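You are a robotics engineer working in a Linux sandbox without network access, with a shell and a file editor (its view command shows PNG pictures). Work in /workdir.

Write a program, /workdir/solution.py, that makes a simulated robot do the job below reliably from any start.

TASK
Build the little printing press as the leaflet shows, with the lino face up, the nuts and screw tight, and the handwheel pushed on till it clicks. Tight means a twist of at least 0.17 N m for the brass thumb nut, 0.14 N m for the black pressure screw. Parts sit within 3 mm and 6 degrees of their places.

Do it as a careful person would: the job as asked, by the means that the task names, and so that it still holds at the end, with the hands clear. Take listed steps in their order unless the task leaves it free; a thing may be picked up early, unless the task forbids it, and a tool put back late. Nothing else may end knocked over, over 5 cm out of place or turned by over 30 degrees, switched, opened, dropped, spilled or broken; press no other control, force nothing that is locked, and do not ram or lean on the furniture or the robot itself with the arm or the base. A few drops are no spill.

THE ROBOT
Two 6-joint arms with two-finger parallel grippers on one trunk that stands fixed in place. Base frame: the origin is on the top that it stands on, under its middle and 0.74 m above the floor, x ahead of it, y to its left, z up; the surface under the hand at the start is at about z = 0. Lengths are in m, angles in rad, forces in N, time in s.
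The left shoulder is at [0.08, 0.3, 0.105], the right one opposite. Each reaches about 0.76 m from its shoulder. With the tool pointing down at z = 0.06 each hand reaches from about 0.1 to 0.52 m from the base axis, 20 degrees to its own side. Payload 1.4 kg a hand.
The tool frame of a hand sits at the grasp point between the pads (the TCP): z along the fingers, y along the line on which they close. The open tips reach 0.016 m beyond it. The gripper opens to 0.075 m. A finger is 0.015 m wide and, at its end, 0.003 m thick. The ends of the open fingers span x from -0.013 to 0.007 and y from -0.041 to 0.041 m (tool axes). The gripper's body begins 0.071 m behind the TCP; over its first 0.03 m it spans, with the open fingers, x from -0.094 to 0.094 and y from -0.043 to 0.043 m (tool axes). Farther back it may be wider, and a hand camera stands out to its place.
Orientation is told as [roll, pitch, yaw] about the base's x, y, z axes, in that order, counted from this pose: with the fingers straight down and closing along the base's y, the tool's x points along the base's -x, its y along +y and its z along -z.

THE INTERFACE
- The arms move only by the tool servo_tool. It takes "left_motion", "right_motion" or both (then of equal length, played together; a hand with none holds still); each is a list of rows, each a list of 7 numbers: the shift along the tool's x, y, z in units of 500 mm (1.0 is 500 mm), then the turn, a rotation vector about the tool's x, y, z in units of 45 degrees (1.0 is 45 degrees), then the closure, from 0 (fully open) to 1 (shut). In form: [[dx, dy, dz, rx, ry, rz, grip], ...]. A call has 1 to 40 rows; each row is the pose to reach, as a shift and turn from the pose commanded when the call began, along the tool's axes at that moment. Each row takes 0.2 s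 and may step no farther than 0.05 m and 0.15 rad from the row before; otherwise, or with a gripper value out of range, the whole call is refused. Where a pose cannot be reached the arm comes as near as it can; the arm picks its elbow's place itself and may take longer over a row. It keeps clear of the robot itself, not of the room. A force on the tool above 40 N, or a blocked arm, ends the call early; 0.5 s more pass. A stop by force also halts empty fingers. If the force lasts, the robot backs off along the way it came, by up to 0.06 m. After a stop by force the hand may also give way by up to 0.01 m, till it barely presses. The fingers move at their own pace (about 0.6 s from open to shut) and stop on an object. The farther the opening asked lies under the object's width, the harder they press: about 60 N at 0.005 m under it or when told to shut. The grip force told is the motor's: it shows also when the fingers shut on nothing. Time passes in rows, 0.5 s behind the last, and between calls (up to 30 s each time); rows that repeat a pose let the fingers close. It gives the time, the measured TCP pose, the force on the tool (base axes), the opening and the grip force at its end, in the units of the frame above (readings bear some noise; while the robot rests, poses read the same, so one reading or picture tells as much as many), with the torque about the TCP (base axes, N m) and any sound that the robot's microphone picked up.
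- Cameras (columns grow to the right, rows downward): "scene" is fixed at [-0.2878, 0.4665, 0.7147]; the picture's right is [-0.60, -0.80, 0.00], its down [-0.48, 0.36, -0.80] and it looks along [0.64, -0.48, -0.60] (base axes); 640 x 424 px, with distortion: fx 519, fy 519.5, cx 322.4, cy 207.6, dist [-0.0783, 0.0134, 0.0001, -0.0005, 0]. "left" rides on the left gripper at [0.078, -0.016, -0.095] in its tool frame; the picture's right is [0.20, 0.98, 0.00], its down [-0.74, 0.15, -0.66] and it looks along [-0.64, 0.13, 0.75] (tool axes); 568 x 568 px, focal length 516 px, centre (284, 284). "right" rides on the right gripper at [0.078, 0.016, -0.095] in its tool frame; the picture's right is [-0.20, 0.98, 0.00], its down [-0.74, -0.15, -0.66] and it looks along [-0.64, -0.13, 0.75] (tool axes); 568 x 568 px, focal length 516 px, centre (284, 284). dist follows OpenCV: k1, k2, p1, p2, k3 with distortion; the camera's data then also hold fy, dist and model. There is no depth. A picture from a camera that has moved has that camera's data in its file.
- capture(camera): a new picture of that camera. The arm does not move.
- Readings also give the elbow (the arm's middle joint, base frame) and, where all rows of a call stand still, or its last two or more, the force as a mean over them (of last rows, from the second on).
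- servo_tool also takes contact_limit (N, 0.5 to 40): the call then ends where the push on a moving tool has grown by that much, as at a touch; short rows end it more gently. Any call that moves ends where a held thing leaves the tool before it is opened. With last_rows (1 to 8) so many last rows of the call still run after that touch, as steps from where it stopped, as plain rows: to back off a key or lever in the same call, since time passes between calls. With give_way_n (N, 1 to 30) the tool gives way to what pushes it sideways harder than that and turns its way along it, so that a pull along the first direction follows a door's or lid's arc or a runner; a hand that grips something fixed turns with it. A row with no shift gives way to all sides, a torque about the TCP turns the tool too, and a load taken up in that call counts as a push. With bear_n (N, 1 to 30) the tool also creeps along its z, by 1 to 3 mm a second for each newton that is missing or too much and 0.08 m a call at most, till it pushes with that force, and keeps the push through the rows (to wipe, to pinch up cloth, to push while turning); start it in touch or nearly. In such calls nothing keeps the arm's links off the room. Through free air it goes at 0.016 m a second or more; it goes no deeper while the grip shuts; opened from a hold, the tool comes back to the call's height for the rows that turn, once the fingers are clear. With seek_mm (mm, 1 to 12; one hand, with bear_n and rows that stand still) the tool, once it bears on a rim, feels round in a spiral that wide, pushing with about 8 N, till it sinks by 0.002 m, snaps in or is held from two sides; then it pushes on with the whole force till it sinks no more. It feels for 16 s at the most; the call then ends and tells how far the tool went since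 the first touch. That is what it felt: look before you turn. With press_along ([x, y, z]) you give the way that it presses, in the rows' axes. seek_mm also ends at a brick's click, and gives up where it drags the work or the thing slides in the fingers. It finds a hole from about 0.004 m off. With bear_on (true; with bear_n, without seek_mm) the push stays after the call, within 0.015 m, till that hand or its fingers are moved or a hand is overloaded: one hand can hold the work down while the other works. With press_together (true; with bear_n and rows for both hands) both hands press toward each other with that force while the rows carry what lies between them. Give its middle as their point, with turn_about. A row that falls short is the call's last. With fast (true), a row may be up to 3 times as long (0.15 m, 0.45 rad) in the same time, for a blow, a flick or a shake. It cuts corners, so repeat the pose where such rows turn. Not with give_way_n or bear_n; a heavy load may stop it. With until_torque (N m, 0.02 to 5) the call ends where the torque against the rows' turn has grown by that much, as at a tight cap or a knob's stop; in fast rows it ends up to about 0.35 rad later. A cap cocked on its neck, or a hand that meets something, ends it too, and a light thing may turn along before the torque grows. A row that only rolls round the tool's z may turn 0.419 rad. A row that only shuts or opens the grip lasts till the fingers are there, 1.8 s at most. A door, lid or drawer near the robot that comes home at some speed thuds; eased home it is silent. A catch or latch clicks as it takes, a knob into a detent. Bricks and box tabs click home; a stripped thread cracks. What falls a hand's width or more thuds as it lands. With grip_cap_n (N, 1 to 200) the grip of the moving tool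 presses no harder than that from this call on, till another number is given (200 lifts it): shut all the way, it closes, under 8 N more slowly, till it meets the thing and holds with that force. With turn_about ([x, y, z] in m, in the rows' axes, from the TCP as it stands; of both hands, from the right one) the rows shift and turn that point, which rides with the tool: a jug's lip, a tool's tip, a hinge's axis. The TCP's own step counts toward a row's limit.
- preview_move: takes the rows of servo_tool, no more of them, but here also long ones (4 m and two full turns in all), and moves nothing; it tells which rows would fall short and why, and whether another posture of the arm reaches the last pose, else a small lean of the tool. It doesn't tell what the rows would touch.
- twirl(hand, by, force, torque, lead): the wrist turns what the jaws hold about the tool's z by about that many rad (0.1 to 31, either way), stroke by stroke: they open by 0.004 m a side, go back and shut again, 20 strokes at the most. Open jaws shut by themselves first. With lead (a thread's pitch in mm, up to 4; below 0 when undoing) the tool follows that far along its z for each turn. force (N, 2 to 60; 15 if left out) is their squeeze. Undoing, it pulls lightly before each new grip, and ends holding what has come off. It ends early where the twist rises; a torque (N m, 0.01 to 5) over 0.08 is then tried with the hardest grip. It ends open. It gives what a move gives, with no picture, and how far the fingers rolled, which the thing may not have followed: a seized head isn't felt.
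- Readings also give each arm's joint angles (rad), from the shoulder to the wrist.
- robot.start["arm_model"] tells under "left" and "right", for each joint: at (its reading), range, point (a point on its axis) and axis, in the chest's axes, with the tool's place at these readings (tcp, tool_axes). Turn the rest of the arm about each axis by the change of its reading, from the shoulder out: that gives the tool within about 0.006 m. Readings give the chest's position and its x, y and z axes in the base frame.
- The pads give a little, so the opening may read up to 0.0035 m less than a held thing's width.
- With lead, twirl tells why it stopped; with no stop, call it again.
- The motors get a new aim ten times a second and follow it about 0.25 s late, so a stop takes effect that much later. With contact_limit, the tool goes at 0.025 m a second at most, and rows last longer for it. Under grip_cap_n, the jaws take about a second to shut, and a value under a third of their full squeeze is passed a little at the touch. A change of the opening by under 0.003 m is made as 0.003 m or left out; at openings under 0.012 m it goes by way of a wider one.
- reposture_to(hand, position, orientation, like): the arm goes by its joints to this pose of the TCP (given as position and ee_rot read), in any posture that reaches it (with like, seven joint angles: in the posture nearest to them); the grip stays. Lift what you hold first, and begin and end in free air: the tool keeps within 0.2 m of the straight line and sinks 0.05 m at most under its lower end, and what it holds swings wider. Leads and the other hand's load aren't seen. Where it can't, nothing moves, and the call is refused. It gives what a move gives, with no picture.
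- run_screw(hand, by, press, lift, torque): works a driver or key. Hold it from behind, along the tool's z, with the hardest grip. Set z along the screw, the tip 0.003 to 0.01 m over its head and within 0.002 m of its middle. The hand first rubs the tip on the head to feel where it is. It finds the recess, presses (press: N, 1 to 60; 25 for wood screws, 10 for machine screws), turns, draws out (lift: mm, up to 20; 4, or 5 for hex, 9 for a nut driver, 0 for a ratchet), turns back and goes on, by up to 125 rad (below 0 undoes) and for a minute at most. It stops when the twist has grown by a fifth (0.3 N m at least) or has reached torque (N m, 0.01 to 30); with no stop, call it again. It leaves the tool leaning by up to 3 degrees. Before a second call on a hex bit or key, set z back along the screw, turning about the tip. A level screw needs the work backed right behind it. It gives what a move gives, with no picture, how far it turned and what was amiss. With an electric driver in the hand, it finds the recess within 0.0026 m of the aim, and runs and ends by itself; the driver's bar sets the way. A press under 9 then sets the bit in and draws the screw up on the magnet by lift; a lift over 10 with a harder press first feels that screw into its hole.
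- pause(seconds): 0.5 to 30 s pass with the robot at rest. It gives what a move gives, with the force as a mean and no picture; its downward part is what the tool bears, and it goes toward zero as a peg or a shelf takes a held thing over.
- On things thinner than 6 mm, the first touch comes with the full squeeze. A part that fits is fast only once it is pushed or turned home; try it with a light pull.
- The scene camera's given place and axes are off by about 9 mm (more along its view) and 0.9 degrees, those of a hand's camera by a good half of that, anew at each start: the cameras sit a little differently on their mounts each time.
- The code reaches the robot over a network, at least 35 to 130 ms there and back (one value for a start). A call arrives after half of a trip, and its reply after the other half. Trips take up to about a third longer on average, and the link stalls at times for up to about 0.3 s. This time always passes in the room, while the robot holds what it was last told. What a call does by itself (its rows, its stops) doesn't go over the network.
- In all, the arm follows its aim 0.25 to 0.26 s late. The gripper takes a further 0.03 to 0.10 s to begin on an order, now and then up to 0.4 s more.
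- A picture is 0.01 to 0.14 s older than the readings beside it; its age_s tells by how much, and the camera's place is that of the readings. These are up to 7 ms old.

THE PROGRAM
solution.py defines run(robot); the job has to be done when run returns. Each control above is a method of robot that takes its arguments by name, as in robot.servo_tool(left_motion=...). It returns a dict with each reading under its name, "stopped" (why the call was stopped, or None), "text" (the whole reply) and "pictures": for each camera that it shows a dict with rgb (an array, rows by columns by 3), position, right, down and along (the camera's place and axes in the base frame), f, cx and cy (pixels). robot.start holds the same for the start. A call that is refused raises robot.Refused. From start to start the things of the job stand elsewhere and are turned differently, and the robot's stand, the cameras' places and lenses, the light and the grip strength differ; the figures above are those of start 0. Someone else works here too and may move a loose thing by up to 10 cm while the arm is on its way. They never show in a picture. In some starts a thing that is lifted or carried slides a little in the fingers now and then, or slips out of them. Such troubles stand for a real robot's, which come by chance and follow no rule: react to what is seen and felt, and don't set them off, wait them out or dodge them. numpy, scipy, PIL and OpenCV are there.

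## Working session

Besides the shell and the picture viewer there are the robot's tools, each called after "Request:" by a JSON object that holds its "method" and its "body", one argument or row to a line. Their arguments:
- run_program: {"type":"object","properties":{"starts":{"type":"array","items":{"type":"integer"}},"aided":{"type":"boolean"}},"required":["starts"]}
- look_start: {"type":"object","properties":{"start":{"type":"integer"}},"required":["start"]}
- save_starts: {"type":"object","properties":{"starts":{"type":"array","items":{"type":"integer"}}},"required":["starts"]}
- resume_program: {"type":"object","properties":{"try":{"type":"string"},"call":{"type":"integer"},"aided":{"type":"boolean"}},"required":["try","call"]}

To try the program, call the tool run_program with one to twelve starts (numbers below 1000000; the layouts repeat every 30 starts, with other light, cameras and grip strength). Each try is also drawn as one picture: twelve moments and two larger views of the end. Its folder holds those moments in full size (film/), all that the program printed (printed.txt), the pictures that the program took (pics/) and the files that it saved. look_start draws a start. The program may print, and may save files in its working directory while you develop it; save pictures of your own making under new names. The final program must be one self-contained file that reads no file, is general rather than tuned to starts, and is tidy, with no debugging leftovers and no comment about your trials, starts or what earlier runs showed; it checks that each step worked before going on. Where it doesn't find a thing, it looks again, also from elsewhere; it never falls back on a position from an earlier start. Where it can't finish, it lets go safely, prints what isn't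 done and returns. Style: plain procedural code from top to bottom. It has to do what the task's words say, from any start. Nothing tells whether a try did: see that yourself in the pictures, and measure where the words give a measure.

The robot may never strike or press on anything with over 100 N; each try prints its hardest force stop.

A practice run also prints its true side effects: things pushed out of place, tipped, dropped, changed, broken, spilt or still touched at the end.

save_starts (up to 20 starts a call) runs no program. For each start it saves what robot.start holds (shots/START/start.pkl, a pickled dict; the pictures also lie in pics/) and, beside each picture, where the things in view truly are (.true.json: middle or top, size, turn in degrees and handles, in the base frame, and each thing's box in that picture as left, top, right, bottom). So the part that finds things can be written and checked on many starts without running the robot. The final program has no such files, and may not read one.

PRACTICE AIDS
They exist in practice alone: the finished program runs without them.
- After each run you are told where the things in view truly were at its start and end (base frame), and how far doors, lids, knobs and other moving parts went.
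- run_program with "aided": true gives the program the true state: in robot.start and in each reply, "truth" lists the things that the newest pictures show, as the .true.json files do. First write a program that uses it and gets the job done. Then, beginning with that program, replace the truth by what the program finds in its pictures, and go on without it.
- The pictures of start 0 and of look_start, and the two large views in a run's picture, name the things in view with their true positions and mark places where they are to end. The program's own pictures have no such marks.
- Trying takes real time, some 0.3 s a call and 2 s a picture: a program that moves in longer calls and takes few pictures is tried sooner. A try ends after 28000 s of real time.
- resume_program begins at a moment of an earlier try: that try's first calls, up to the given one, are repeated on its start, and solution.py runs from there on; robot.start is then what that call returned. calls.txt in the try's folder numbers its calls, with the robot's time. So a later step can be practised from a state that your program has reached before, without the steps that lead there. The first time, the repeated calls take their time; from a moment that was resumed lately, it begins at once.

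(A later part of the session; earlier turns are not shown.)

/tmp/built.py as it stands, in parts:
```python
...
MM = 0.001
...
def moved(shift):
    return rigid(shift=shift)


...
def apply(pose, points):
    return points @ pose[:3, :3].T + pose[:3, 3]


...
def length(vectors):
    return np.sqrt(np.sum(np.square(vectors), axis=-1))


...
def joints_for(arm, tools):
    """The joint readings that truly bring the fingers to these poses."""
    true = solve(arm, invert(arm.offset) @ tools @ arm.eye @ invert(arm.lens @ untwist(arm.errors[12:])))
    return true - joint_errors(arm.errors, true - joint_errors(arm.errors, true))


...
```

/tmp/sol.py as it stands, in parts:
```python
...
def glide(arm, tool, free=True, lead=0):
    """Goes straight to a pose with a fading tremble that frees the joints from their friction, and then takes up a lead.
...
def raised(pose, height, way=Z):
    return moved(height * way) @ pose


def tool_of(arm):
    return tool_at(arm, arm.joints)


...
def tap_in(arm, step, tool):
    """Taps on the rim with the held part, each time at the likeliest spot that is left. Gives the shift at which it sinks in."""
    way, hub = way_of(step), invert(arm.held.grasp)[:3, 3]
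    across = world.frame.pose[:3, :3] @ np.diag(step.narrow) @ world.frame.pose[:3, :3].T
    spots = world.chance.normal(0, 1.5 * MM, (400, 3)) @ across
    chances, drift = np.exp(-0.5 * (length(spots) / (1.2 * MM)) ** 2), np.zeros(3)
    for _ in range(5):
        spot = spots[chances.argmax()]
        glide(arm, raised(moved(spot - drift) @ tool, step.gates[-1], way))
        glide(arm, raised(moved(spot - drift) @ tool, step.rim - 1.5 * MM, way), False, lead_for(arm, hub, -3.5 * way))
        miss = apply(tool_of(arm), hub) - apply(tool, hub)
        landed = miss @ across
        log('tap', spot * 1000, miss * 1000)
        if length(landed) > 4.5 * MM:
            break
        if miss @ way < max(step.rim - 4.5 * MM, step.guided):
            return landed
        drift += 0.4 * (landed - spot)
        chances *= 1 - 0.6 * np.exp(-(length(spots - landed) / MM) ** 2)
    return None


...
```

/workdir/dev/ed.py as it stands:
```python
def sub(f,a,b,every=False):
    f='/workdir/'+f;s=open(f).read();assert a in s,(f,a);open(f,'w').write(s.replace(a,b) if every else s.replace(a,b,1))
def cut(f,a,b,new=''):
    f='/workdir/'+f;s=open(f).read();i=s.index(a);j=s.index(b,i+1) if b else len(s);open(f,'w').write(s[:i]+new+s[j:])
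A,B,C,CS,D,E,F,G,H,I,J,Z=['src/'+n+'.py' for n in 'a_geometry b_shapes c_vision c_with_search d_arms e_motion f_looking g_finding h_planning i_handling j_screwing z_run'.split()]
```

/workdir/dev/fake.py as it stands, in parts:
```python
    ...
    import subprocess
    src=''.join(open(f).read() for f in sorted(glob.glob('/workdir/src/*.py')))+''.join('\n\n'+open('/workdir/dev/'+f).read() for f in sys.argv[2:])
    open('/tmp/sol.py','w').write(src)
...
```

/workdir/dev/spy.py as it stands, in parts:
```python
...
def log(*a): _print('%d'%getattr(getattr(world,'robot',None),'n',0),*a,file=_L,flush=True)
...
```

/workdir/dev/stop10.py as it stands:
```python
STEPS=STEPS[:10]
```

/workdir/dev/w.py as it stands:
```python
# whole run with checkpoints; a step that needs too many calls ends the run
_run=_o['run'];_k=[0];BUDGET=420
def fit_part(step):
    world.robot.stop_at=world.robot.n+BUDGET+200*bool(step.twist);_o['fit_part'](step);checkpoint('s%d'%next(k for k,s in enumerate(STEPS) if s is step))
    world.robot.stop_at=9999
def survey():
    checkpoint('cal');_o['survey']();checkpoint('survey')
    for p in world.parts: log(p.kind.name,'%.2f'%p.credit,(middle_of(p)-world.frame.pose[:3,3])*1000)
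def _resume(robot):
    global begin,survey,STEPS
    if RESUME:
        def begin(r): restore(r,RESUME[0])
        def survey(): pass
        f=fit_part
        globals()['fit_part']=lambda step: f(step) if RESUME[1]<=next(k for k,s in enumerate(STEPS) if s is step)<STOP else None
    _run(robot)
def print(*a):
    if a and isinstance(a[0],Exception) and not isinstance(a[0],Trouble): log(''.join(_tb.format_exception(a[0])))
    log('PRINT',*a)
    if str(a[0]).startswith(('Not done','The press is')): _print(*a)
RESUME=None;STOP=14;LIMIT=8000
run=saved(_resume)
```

View /workdir/pics/a.png

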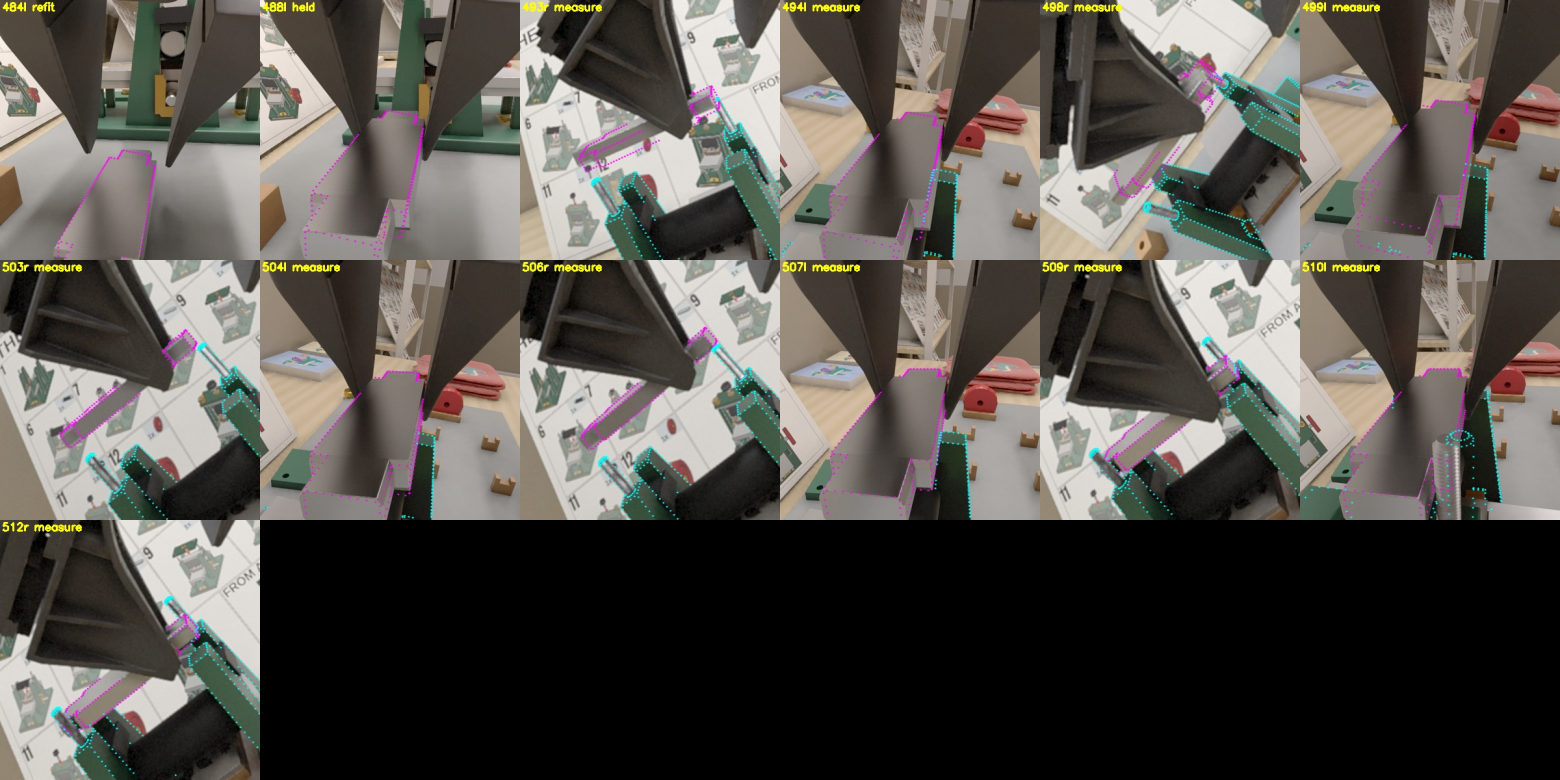

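```bash
cd /workdir/dev; export OMP_NUM_THREADS=1 OPENBLAS_NUM_THREADS=1; cat > /tmp/e6.py <<'E'
import sys;sys.path.insert(0,'/workdir/dev')
from ed import *
cut(I,'''        glide(arm, raised(moved(spot - drift) @ tool, step.rim - 1.5 * MM''','''        drift += 0.4''','''        for force in (1.8, 4):
            glide(arm, raised(moved(spot - drift) @ tool, step.rim - 1.5 * MM, way), False, lead_for(arm, hub, -force * way))
            miss = apply(tool_of(arm), hub) - apply(tool, hub)
            landed = miss @ across
            log('tap', force, spot * 1000, miss * 1000)
            if length(landed) > 4.5 * MM:
                return None
            if miss @ way < max(step.rim - 4.5 * MM, step.guided):
                return landed
''')
E
python /tmp/e6.py; cat > nolead.py <<'E'
def lead_for(arm,point,force): return joints_for(arm,moved(force*0.0022)@tool_of(arm))-arm.joints
E
cd /tmp/w; time timeout 560 python /workdir/dev/fake.py 6 spy.py w.py stop10.py nolead.py 2>&1 | tail -20; grep -aE "tap|sunk|PRINT" log.txt | head -30
```

```text
== start 6
  !! 99 left hand hits frame by 3.3
Not done: fit the bearing, fit the steel roller, fit the bed, fit the lino, fit the rubber roller, fit the block, fit the block, fit the yoke, fit the bridge
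real 200 s cpu 199 s calls 267
rows 2524 pictures 93
72 PRINT there is no way to take the bearing
95 tap 1.8 [ 0.  0. -0.] [-0.1 -0.1 92.1]
100 sunk [ 0.1 -0.4 12.4]
113 PRINT there is no way to take the bearing
121 PRINT there is no way to take the bearing
127 PRINT there is no way to take the bearing
136 PRINT there is no way to take the bearing
144 PRINT there is no way to take the bearing
159 PRINT there is no way to take the bearing
212 PRINT no bearing was found
218 PRINT there is no way to take the bearing
226 PRINT there is no way to take the bearing
234 PRINT there is no way to take the bearing
242 PRINT there is no way to take the bearing
250 PRINT there is no way to take the bearing
258 PRINT there is no way to take the bearing
266 PRINT there is no way to take the bearing
266 PRINT the bearing could not be fitted
267 PRINT Not done: fit the bearing, fit the steel roller, fit the bed, fit the lino, fit the rubber roller, fit the block, fit the block, fit the yoke, fit the bridge
real	3m20.466s
user	3m16.639s
sys	0m3.690s
```

```bash
cd /workdir; ls; wc -l src/*.py; ls dev
```

```text
dev
pics
runs
shots
solution.py
src
start0
tools_ls.py
   218 src/a_geometry.py
   187 src/b_shapes.py
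   162 src/c_vision.py
   142 src/c_with_search.py
   149 src/d_arms.py
   228 src/e_motion.py
   226 src/f_looking.py
   196 src/g_finding.py
   210 src/h_planning.py
   390 src/i_handling.py
    71 src/j_screwing.py
    38 src/j_wheel.py
    65 src/k_job.py
    41 src/z_run.py
  2323 total
b1.py
b2.py
ba.pkl
ba.py
ba2.pkl
ba3.pkl
c1.py
c2.py
c3.py
c4.py
c5.py
cl.py
d5.py
ds.py
dv.py
e2.py
ea.py
eb.py
ed.py
ev.py
f1.py
f2.py
f3.py
f4.py
f5.py
f6.py
fake.py
fp.pkl
fp2.pkl
g1.py
g2.py
g3.py
gp.pkl
gp2.pkl
h1.py
h2.py
k2.py
kin.py
l1.py
l2.py
l3.py
lay.py
lg
lib0.py
m1.py
m2.py
m3.py
mb.py
mk.py
models0.py
mont.py
mv.py
nfit.py
nolead.py
o3.py
ov.py
ov2.py
p1.py
p10.py
p11.py
p2.py
p3.py
p4.py
p5.py
p9.py
pm.py
poses9.pkl
q1.py
q2.py
q3.py
q4.py
q5.py
q6.py
q7.py
r.py
rec.py
refus.py
s5.py
seed.pkl
sfit.py
sm
spy.py
st.py
stop10.py
stop3.py
sv.py
t1.pkl
t1.py
t2.py
t3.py
t3_0.pkl
t3_1.pkl
t4.py
t5.py
tr.py
v9.pkl
views9.pkl
vis0.py
w.py
w2.py
wf.py
why.py
x1.py
x2.py
x3.py
x4.py
x6.py
x7.py
z1.py
zoom.py
```

```bash
cd /workdir; cat src/a_geometry.py src/b_shapes.py
```

```text
"""Builds the little printing press with both arms.

The hand cameras find the parts by matching their shapes. Pictures of the press frame
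calibrate the arms. Each part is taken with a grasp that also suits its place, lined up
by sight, set in and checked. Poses are 4 x 4 matrices in metres; shapes are given in mm.
"""
import functools
import itertools
from types import SimpleNamespace as Record

import cv2
import numpy as np
from scipy.optimize import least_squares
from scipy.sparse.csgraph import dijkstra
from scipy.spatial import ConvexHull

X, Y, Z = np.eye(3)
MM = 0.001
PI = np.pi
HERE = np.eye(4)
invert = np.linalg.inv


class Trouble(Exception):
    """A step did not work out."""


FAULTS = (Trouble, ValueError, IndexError, cv2.error)


def manages(action, *arguments):
    """Tells whether an action works out, and prints why if not."""
    try:
        action(*arguments)
    except FAULTS as trouble:
        print(trouble)
        return False
    return True


# ---------------------------------------------------------------- poses

def rigid(turn=(0, 0, 0), shift=(0, 0, 0)):
    pose = np.eye(4)
    pose[:3, :3] = cv2.Rodrigues(np.array(turn, float))[0]
    pose[:3, 3] = shift
    return pose


def moved(shift):
    return rigid(shift=shift)


def from_axes(x, y, z, origin):
    pose = np.eye(4)
    left, _, right = np.linalg.svd(np.array([x, y, z], float).T)
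    pose[:3, :3], pose[:3, 3] = left @ right, origin
    return pose


def apply(pose, points):
    return points @ pose[:3, :3].T + pose[:3, 3]


def apply_all(poses, points):
    return points @ np.swapaxes(poses[:, :3, :3], 1, 2) + poses[:, None, :3, 3]


def twist(pose):
    """The shift and the rotation vector of a pose."""
    return np.concatenate([pose[:3, 3], cv2.Rodrigues(pose[:3, :3])[0].ravel()])


def untwist(step):
    return rigid(step[3:], step[:3])


def adjoint(pose):
    """Carries a small twist from a pose's own axes to those that the pose is given in."""
    carry = np.zeros((6, 6))
    carry[:3, :3] = carry[3:, 3:] = pose[:3, :3]
    carry[:3, 3:] = np.cross(pose[:3, 3], pose[:3, :3].T).T
    return carry


def turned_about(point, turn):
    return moved(point) @ rigid(turn) @ moved(-np.asarray(point))


def length(vectors):
    return np.sqrt(np.sum(np.square(vectors), axis=-1))


def unit(vectors):
    return vectors / (length(vectors)[..., None] + 1e-12)


def angle_between(a, b):
    return np.arccos(np.clip(np.sum(unit(a) * unit(b), axis=-1), -1, 1))


# ---------------------------------------------------------------- shapes made of convex solids

def box(xs, ys, zs):
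    return np.array(list(itertools.product(xs, ys, zs)), float)


def stack(*layers):
    """A solid through rectangles, each given as (xs, ys, z)."""
    return np.vstack([box(xs, ys, [z]) for xs, ys, z in layers])


def lathe(profile, axis=Z, origin=(0, 0, 0), sides=32):
    """A round solid from (radius, height) pairs."""
    turns = np.arange(sides)[:, None] * 2 * PI / sides
    circle = np.cos(turns) * np.roll(axis, 1) + np.sin(turns) * np.roll(axis, 2)
    return np.vstack([radius * circle + height * axis + origin for radius, height in profile])


def both(size):
    return -size, size


def mirrored(solids, *axes):
    for axis in axes:
        solids = solids + [solid * (1 - 2 * axis) for solid in solids]
    return solids


def depth(shape, points):
    """How far points lie outside the shape (below zero: inside)."""
    heights = points @ shape.planes[:, :3].T + shape.planes[:, 3]
    return np.maximum.reduceat(heights, shape.first, axis=1).min(1)


def edge_samples(corners, hull, step):
    """Rows of point, direction and the two face normals along a solid's edges."""
    rows = []
    normals = hull.equations[:, :3]
    for face, (triangle, neighbours) in enumerate(zip(hull.simplices, hull.neighbors)):
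        for k, other in enumerate(neighbours):
            if other > face and normals[face] @ normals[other] < 0.9999:
                a, b = corners[np.delete(triangle, k)]
                count = max(1, round(length(b - a) / step))
                shares = (np.arange(count)[:, None] + 0.5) / count
                rest = np.concatenate([unit(b - a), normals[face], normals[other]])
                rows.append(np.hstack([a + shares * (b - a), np.tile(rest, (count, 1))]))
    return np.vstack(rows)


def skin_samples(corners, hull, spacing):
    """Rows of point and normal, strewn evenly over a solid's faces."""
    triangles = corners[hull.simplices]
    areas = length(np.cross(triangles[:, 1] - triangles[:, 0], triangles[:, 2] - triangles[:, 0])) / 2
    chance = np.random.default_rng(0)
    faces = chance.choice(len(areas), int(areas.sum() / spacing ** 2) + 1, p=areas / areas.sum())
    shares = chance.dirichlet([2, 2, 2], len(faces))
    return np.hstack([np.einsum("nk,nkd->nd", shares, triangles[faces]), hull.equations[faces, :3]])


def make_shape(painted, rings=(), step=2.0, rough=0):
    """painted: {tint: solids}. rings: (centre, radius, normal) of circles seen on its faces. rough: how deep its knurls are."""
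    tints = [tint for tint in painted for _ in painted[tint]]
    solids = [solid * MM for tint in painted for solid in painted[tint]]
    hulls = [ConvexHull(solid) for solid in solids]
    planes = [np.unique(hull.equations.round(6), axis=0) for hull in hulls]
    corners = np.vstack(solids)
    shape = Record(solids=solids, corners=corners, low=corners.min(0), high=corners.max(0),
                   planes=np.vstack(planes), first=np.cumsum([0] + [len(p) for p in planes[:-1]]),
                   outlines={}, rough=rough * MM)
    shape.centre = (shape.low + shape.high) / 2
    shape.radius = length(corners - shape.centre).max()

    edges = np.vstack([edge_samples(solid, hull, step * MM) for solid, hull in zip(solids, hulls)])
    at, one, two = edges[:, :3], edges[:, 6:9], edges[:, 9:12]
    left, right, over = (depth(shape, at + 0.2 * MM * unit(way)) < 0 for way in (one - two, two - one, one + two))
    sharp = np.sum(one * two, axis=1) < 0.92
    keep = np.where(sharp, np.where(over, left ^ right, ~(left ^ right)), ~over)
    edges, sharp = edges[keep], sharp[keep]
    shape.hull_points = np.vstack([edges[:, :3], corners])
    for centre, radius, normal in rings:
        spokes = lathe([(1, 0)], np.abs(normal), sides=max(12, int(2 * PI * radius / step)))
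        normals = np.tile(normal, (len(spokes), 2))
        edges = np.vstack([edges, np.hstack([(centre + radius * spokes) * MM, np.cross(normal, spokes), normals])])
        sharp = np.append(sharp, np.ones(len(spokes), bool))
    shape.edges, shape.sharp = edges, sharp

    skins = [skin_samples(solid, hull, shape.radius / 7) for solid, hull in zip(solids, hulls)]
    skin, tint = np.vstack(skins), np.repeat(tints, [len(rows) for rows in skins])
    outside = depth(shape, skin[:, :3] + 0.3 * MM * skin[:, 3:]) > 0
    shape.skin, shape.tint = skin[outside], tint[outside]
    points = np.vstack([shape.hull_points, shape.skin[:, :3]])
    shape.cloud = points[np.unique((points / min(0.018, shape.radius / 3)).round(), axis=0, return_index=True)[1]]
    return shape


def hidden(shape, eye, points, swell=-0.05 * MM):
    """Which points the shape, grown by swell, hides from the eye (all in the shape's axes)."""
    rays = points - eye
    reach = length(rays)[:, None]
    slope = (rays / reach) @ shape.planes[:, :3].T
    meets = (swell - shape.planes[:, :3] @ eye - shape.planes[:, 3]) / np.where(np.abs(slope) < 1e-9, 1e-9, slope)
    enter = np.maximum.reduceat(np.where(slope < -1e-9, meets, 0), shape.first, axis=1)
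    leave = np.minimum.reduceat(np.where(slope >= -1e-9, meets, 9), shape.first, axis=1)
    return ((enter < leave) & (enter < reach - 0.7 * MM)).any(1)


def gap(shape, pose, other, other_pose, far=0.02):
    """The clearance between two shapes, told up to far."""
    if length(apply(pose, shape.centre) - apply(other_pose, other.centre)) > shape.radius + other.radius + far:
        return far
    relative = invert(pose) @ other_pose
    for body, points in ((shape, apply(relative, other.hull_points)), (other, apply(invert(relative), shape.hull_points))):
        near = points[((points > body.low - far) & (points < body.high + far)).all(1)]
        if len(near):
            far = min(far, depth(body, near).min())
    return far


# ---------------------------------------------------------------- the press and its parts
# Every part is drawn as it sits in the press: x along the bed, y along the rollers, z up.

STUDS = [np.array([-18.5, 41, 0]), np.array([18.5, -41, 0])]


def frame_shape():
    post = np.vstack([stack(((10.6, 41.8), (35.2, 46.9), 11.7), ((11.6, 26), (35.2, 46.9), 121.9)),
                      box([10.6], (35.2, 46.9), [120])])
    legs = [box(xs, (18.9, 25.3), (11.7, 43.3)) for xs in ((20.2, 29.9), (69.5, 79))]
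    guide = stack(((15, 26.2), (29.6, 35.2), 44.1), ((15, 26.2), (29.6, 35.2), 58.8), ((15, 26.2), (34, 35.2), 62.5))
    studs = [lathe([(2.95, 121.9), (2.95, 145.3), (2, 146.2)], origin=stud, sides=16) for stud in STUDS]
    return make_shape({
        "green": [box(both(85), both(55.9), (1.3, 11.7))] + mirrored([post] + legs, X, Y)
        + mirrored([box(both(10.6), (35.2, 46.9), (11.7, 21.6))], Y),
        "steel": mirrored([box((16.9, 82.1), (18, 26.2), (43.3, 50))], X, Y) + studs,
        "bronze": mirrored([guide], X, Y)}, step=3)


def board_shape():
    """The parts board with its wooden rests, in the frame's axes."""
    rests = mirrored([box((-80, 40), (371, 380), (0, 15))], Y) + [box((80, 102), (154, 176), (0, 23.3))]
    rests += [box((48.5, 92), (y - 4, y + 4), (0, 9.5)) for y in (-167, -223)]
    for (x, half), y in itertools.product(((-30, 16), (-120, 11)), (-154, -236)):
        rests += [box((x - half, x + half), (y - 4, y + 4), (0, 10))]
        rests += [box((x + side * half, x + side * (half - 5.2)), (y - 4, y + 4), (10, 20.4)) for side in (-1, 1)]
    rests += [box((-82, -26), ys, (0, 11)) for ys in ((-305, -299.5), (-325, -319))]
    rests += [box(xs, (-319, -305), (0, 11)) for xs in ((-82, -77), (-31, -26))]
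    rests += [box((-40, 60), (276, 324), (0, 9.5)), box((-10, 50), (155, 175), (0, 9.5))]
    return make_shape({"grey": [box((-170, 130), both(380), (-6, 0))], "wood": rests}, step=5)


def surroundings_shape():
    """Room to keep out of, in the frame's axes: the leaflet, the wall and the goods beside the board."""
    return make_shape({"grey": [stack(((153, 400), (-200, 320), -6), ((275, 400), (-200, 320), 270)),
                                box((350, 400), both(800), (-6, 700)), box((220, 400), both(800), (-6, 30)),
                                box((-200, 50), (-800, -437), (-6, 40)), box((120, 400), (600, 800), (-6, 60))]}, step=15)


def bearing_shape():
    foot = stack((both(8.55), both(9), 0), (both(10.06), both(9), 2.5), (both(10.06), both(9), 9.1))
    prong = stack(((5.23, 10.06), both(9), 9.1), ((5.23, 10.06), both(9), 31), ((8, 10.06), both(9), 36))
    flange = stack(((10.06, 14), (7.7, 9), 2.5), ((10.06, 14), (6.25, 9), 5.5), ((10.06, 14), (6.25, 9), 36))
    return make_shape({"bronze": [foot] + mirrored([prong], X) + mirrored([flange], X, Y)}, step=1.5)


def block_shape():
    core = stack((both(8.3), both(4.9), 0), (both(10.06), both(6.25), 2.5), (both(10.06), both(6.25), 16))
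    cheek = stack((both(14), (7.7, 9), 5), (both(14), (6.25, 9), 8), (both(14), (6.25, 9), 16))
    return make_shape({"black": [core] + mirrored([cheek], Y)}, step=1.5)


def steel_roller_shape():
    return make_shape({"steel": [lathe([(13, -29), (14, -28), (14, 28), (13, 29)], Y),
                                 lathe([(4, -78), (5, -77), (5, 49), (4, 50)], Y, sides=20)]})


def rubber_roller_shape():
    return make_shape({"black": [lathe([(13.85, -34.5), (13.85, 34.5)], Y)], "steel": [lathe([(10, -47), (10, 47)], Y)]})


def bed_shape():
    rim = mirrored([box((27.8, 75), both(28.75), (5, 10))], X) + mirrored([box(both(27.8), (22.2, 28.75), (5, 10))], Y)
    return make_shape({"steel": [box(both(75), both(28.75), (0.3, 5))] + rim}, step=2.5)


def lino_shape():
    return make_shape({"wood": [box(both(27), both(21.8), (0.7, 10.5))], "print": [box(both(27), both(21.8), (10.5, 12.8))]})


def yoke_shape():
    return make_shape({"steel": [box(both(14), both(34), (0.2, 9.9))] + mirrored([box(both(8.9), (34, 47), (0.2, 9.9))], Y)})


def bridge_shape():
    holes = [((0, 0, 14), 3.6, Z)] + [(stud + z * Z, 3.2, way * Z) for stud in STUDS for z, way in ((9.9, 1), (0, -1))]
    return make_shape({"green": [box(both(26), both(53), (0, 9.9))], "brass": [lathe([(9.1, 9.9), (9.1, 14)], sides=24)]}, holes)


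def nut_shape():
    return make_shape({"brass": [lathe([(7.2, 3), (10.95, 4), (10.95, 13.15), (10.2, 14)]), lathe([(7.2, 0), (7.2, 3)], sides=24)]},
                      [((0, 0, 14), 2.7, Z), ((0, 0, 0), 2.7, -Z)], step=1.5)


def screw_shape():
    return make_shape({"black": [lathe([(4, 34), (14.75, 35.8), (14.75, 46.5), (8, 48)])],
                       "steel": [lathe([(2.6, 0), (3.9, 1.6), (3.9, 34)], sides=20)]}, step=1.5, rough=0.7)


def wheel_shape():
    disc = lathe([(26, 0), (28, -2), (28, -12), (26, -14)], Y, sides=40)
    return make_shape({"red": [disc]}, [((0, 0, 0), 4.9, Y), ((0, -14, 0), 20.4, -Y), ((0, -14, 0), 9.1, -Y)])


def along(axis, places, start=(0, 0, 0)):
    return [np.add(start, place * axis) for place in places]


def make_kind(name, shape, tint, ups, grips, axis=Z, folds=2, weight=0.5):
    """ups: the ways up that it can rest. grips: (closing axis, width, middles). It looks the same folds times round axis."""
    return Record(name=name, shape=shape, tint=tint, ups=ups, grips=grips, axis=axis, round=folds > 2, weight=weight, grasps=None,
                  twins=np.array([rigid(axis * 2 * PI * k / folds) for k in range(folds)]))


def make_kinds():
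    kinds = [
        make_kind("bed", bed_shape(), "steel", [Z], [(Y, 58, along(X, (0, 25, 40, 46, 52, 60), 7 * Z))], weight=3),
        make_kind("bridge", bridge_shape(), "green", [Z, -Z], [(X, 52, box([0], (0, 12, 24), (5, 9)))], weight=2),
        make_kind("steel roller", steel_roller_shape(), "steel", [Z], [(X, 28, along(Y, range(-24, 25, 6)))], Y, 24, 5),
        make_kind("rubber roller", rubber_roller_shape(), "black", [Z], [(X, 28, along(Y, (-16, -8, 0, 8, 16)))], Y, 24, 2),
        make_kind("yoke", yoke_shape(), "steel", [Z], [(X, 28, along(Y, (0, 10, 20), 6 * Z))], weight=2),
        make_kind("handwheel", wheel_shape(), "red", [Z, Y, -Y],
                  [(X, 56, [(0, -7, 0)]), (Y, 14, [(0, -7, 20)]), (-Y, 14, [(0, -7, 20)])], Y, 24),
        make_kind("lino", lino_shape(), "print", [Z],
                  [(Y, 44, box((0, 10, 17, 22), [0], (9, 12, 15))), (X, 54, box([0], (0, 10), (9, 12)))], weight=0.2),
        make_kind("screw", screw_shape(), "black", [X, Z, -Z],
                  [(X, 30, along(Z, (40, 44))), (X, 8, along(Z, (18, 26))), (Z, 15, [(0, 12, 41)]), (-Z, 15, [(0, 12, 41)])], Z, 24),
        make_kind("bearing", bearing_shape(), "bronze", [Z, Y, X],
                  [(Y, 18, box((0, 7), [0], (8, 19, 29))), (X, 28, along(Z, (12, 20, 28)))]),
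        make_kind("block", block_shape(), "black", [Z, Y, X, -Z], [(Y, 18, box((0, 6), [0], (9, 12))), (X, 28, along(Z, (9, 12)))]),
        make_kind("nut", nut_shape(), "brass", [Z, -Z, X, unit(X + Z)],
                  [(X, 22, along(Z, (8, 11))), (Z, 14, [(0, 0, 7)]), (-Z, 14, [(0, 0, 7)])], Z, 24, 0.2)]
    kinds = {kind.name: kind for kind in kinds}
    kinds["rubber roller"].twins = np.vstack([kinds["rubber roller"].twins, rigid(PI * Z) @ kinds["rubber roller"].twins])
    return kinds


def make_step(name, place, gates, rim, guided, drop, base=None, way=Z, narrow=X + Y, entry=HERE, twist=0):
    """A step of the leaflet: a part's place in the frame, or on a base that is another part. The hand leaves it at entry.

    Heights are in mm out along way from there. The part is lined up at the gates. At the rim it meets a fit that is close
    along the narrow axes. From guided on it gets there alone, and the hand should bring it to within drop.
    A threaded part has to take twist N m."""
    seat = moved(np.multiply(place, MM))
    return Record(name=name, seat=seat, entry=seat @ entry, direct=entry is HERE, gates=np.multiply(gates, MM), rim=rim * MM,
                  guided=guided * MM, drop=drop * MM, base=base, way=way, narrow=narrow, twist=twist)


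STEPS = [
    *(make_step("bearing", (0, y, 21.6), (130, 103), 98, 75, 50) for y in (41, -41)),
    make_step("steel roller", (0, 0, 36.2), (130,), 0, 70, 55),
    make_step("bed", (-0.7, 0, 50.3), (102, 16), 12.5, 9, 7, narrow=Y),
    make_step("lino", (-0.7, 0, 55), (76, 9), 5, 3, 0, "bed", narrow=Y, entry=rigid(0.127 * Y, (-0.021, 0, 0.0035))),
    make_step("rubber roller", (0, 0, 82), (83, 56), 49, 35, 25),
    *(make_step("block", (0, y, 92), (60, 33), 26, 21, 18) for y in (41, -41)),
    make_step("yoke", (0, 0, 108), (44, 17), 14, 11, 9),
    make_step("bridge", (0, 0, 122), (36, 27), 24, 12, 5),
    *(make_step("nut", stud + 131.9 * Z, (21, 11), 7.9, 4.4, 2, entry=moved(6.4 * MM * Z), twist=0.17) for stud in STUDS),
    make_step("screw", (0, 0, 117.9), (28, 13), 10, 5.5, 2, "bridge", entry=moved(8 * MM * Z), twist=0.14),
    make_step("handwheel", (0, -66, 36.2), (28, 15), 11, 6.5, 0, way=-Y, narrow=X + Z)]


# ---------------------------------------------------------------- the hand, in the tool's axes

def finger_solids(opening):
    cuts = [((-4.5, 6.4), (0, 2.7), 16), ((-13.5, 6.8), (0, 4.1), 6), ((-27.4, 7.8), (0, 6.6), -12.6),
            ((-42, 8.8), (0.9, 13.5), -32), ((-66, 13), (0.5, 19), -52)]
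    solids = [stack(a, b) for a, b in zip(cuts, cuts[1:])] + [box((-93, 14), (0, 22), (-66, -52))]
    return mirrored([solid + Y * opening / 2 for solid in solids], Y)


@functools.cache
def fingers_shape(opening):
    return make_shape({"black": finger_solids(opening)}, step=1.5)


@functools.cache
def hand_shape(side, opening):
    """The whole hand at an opening in whole mm. side is 1 for the left one and -1 for the right."""
    camera = np.array([87, -18 * side, -105])
    body = [box((-94, 8), both(44), (-84, -66)), box((-94, -70), both(18), (-110, -84)),
            lathe([(32, -84), (32, -196)], origin=(-44, 0, 0), sides=12),
            np.vstack([box(both(5), both(5), both(5)) + end for end in (camera, (-20, 0, -114))]),
            lathe([(12, -19), (20, -8), (20, 8), (12, 19)], origin=camera, sides=8)]
    return make_shape({"black": finger_solids(opening) + body}, step=4)


@functools.cache
def hand_points(side, width, opening):
    """Points all over a hand whose fingers move between two openings."""
    shapes = [hand_shape(side, opening)] + [fingers_shape(size) for size in (width, (width + opening) // 2)]
    skins = [skin_samples(solid, ConvexHull(solid), 3.5 * MM)[:, :3] for solid in shapes[0].solids]
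    points = np.vstack([shapes[0].hull_points] + skins)
    closing = np.vstack([shape.hull_points for shape in shapes[1:]])
    return np.vstack([points[depth(shapes[0], points) > -MM], closing[closing[:, 2] > -0.01], closing[::3]]).astype(np.float32)
```

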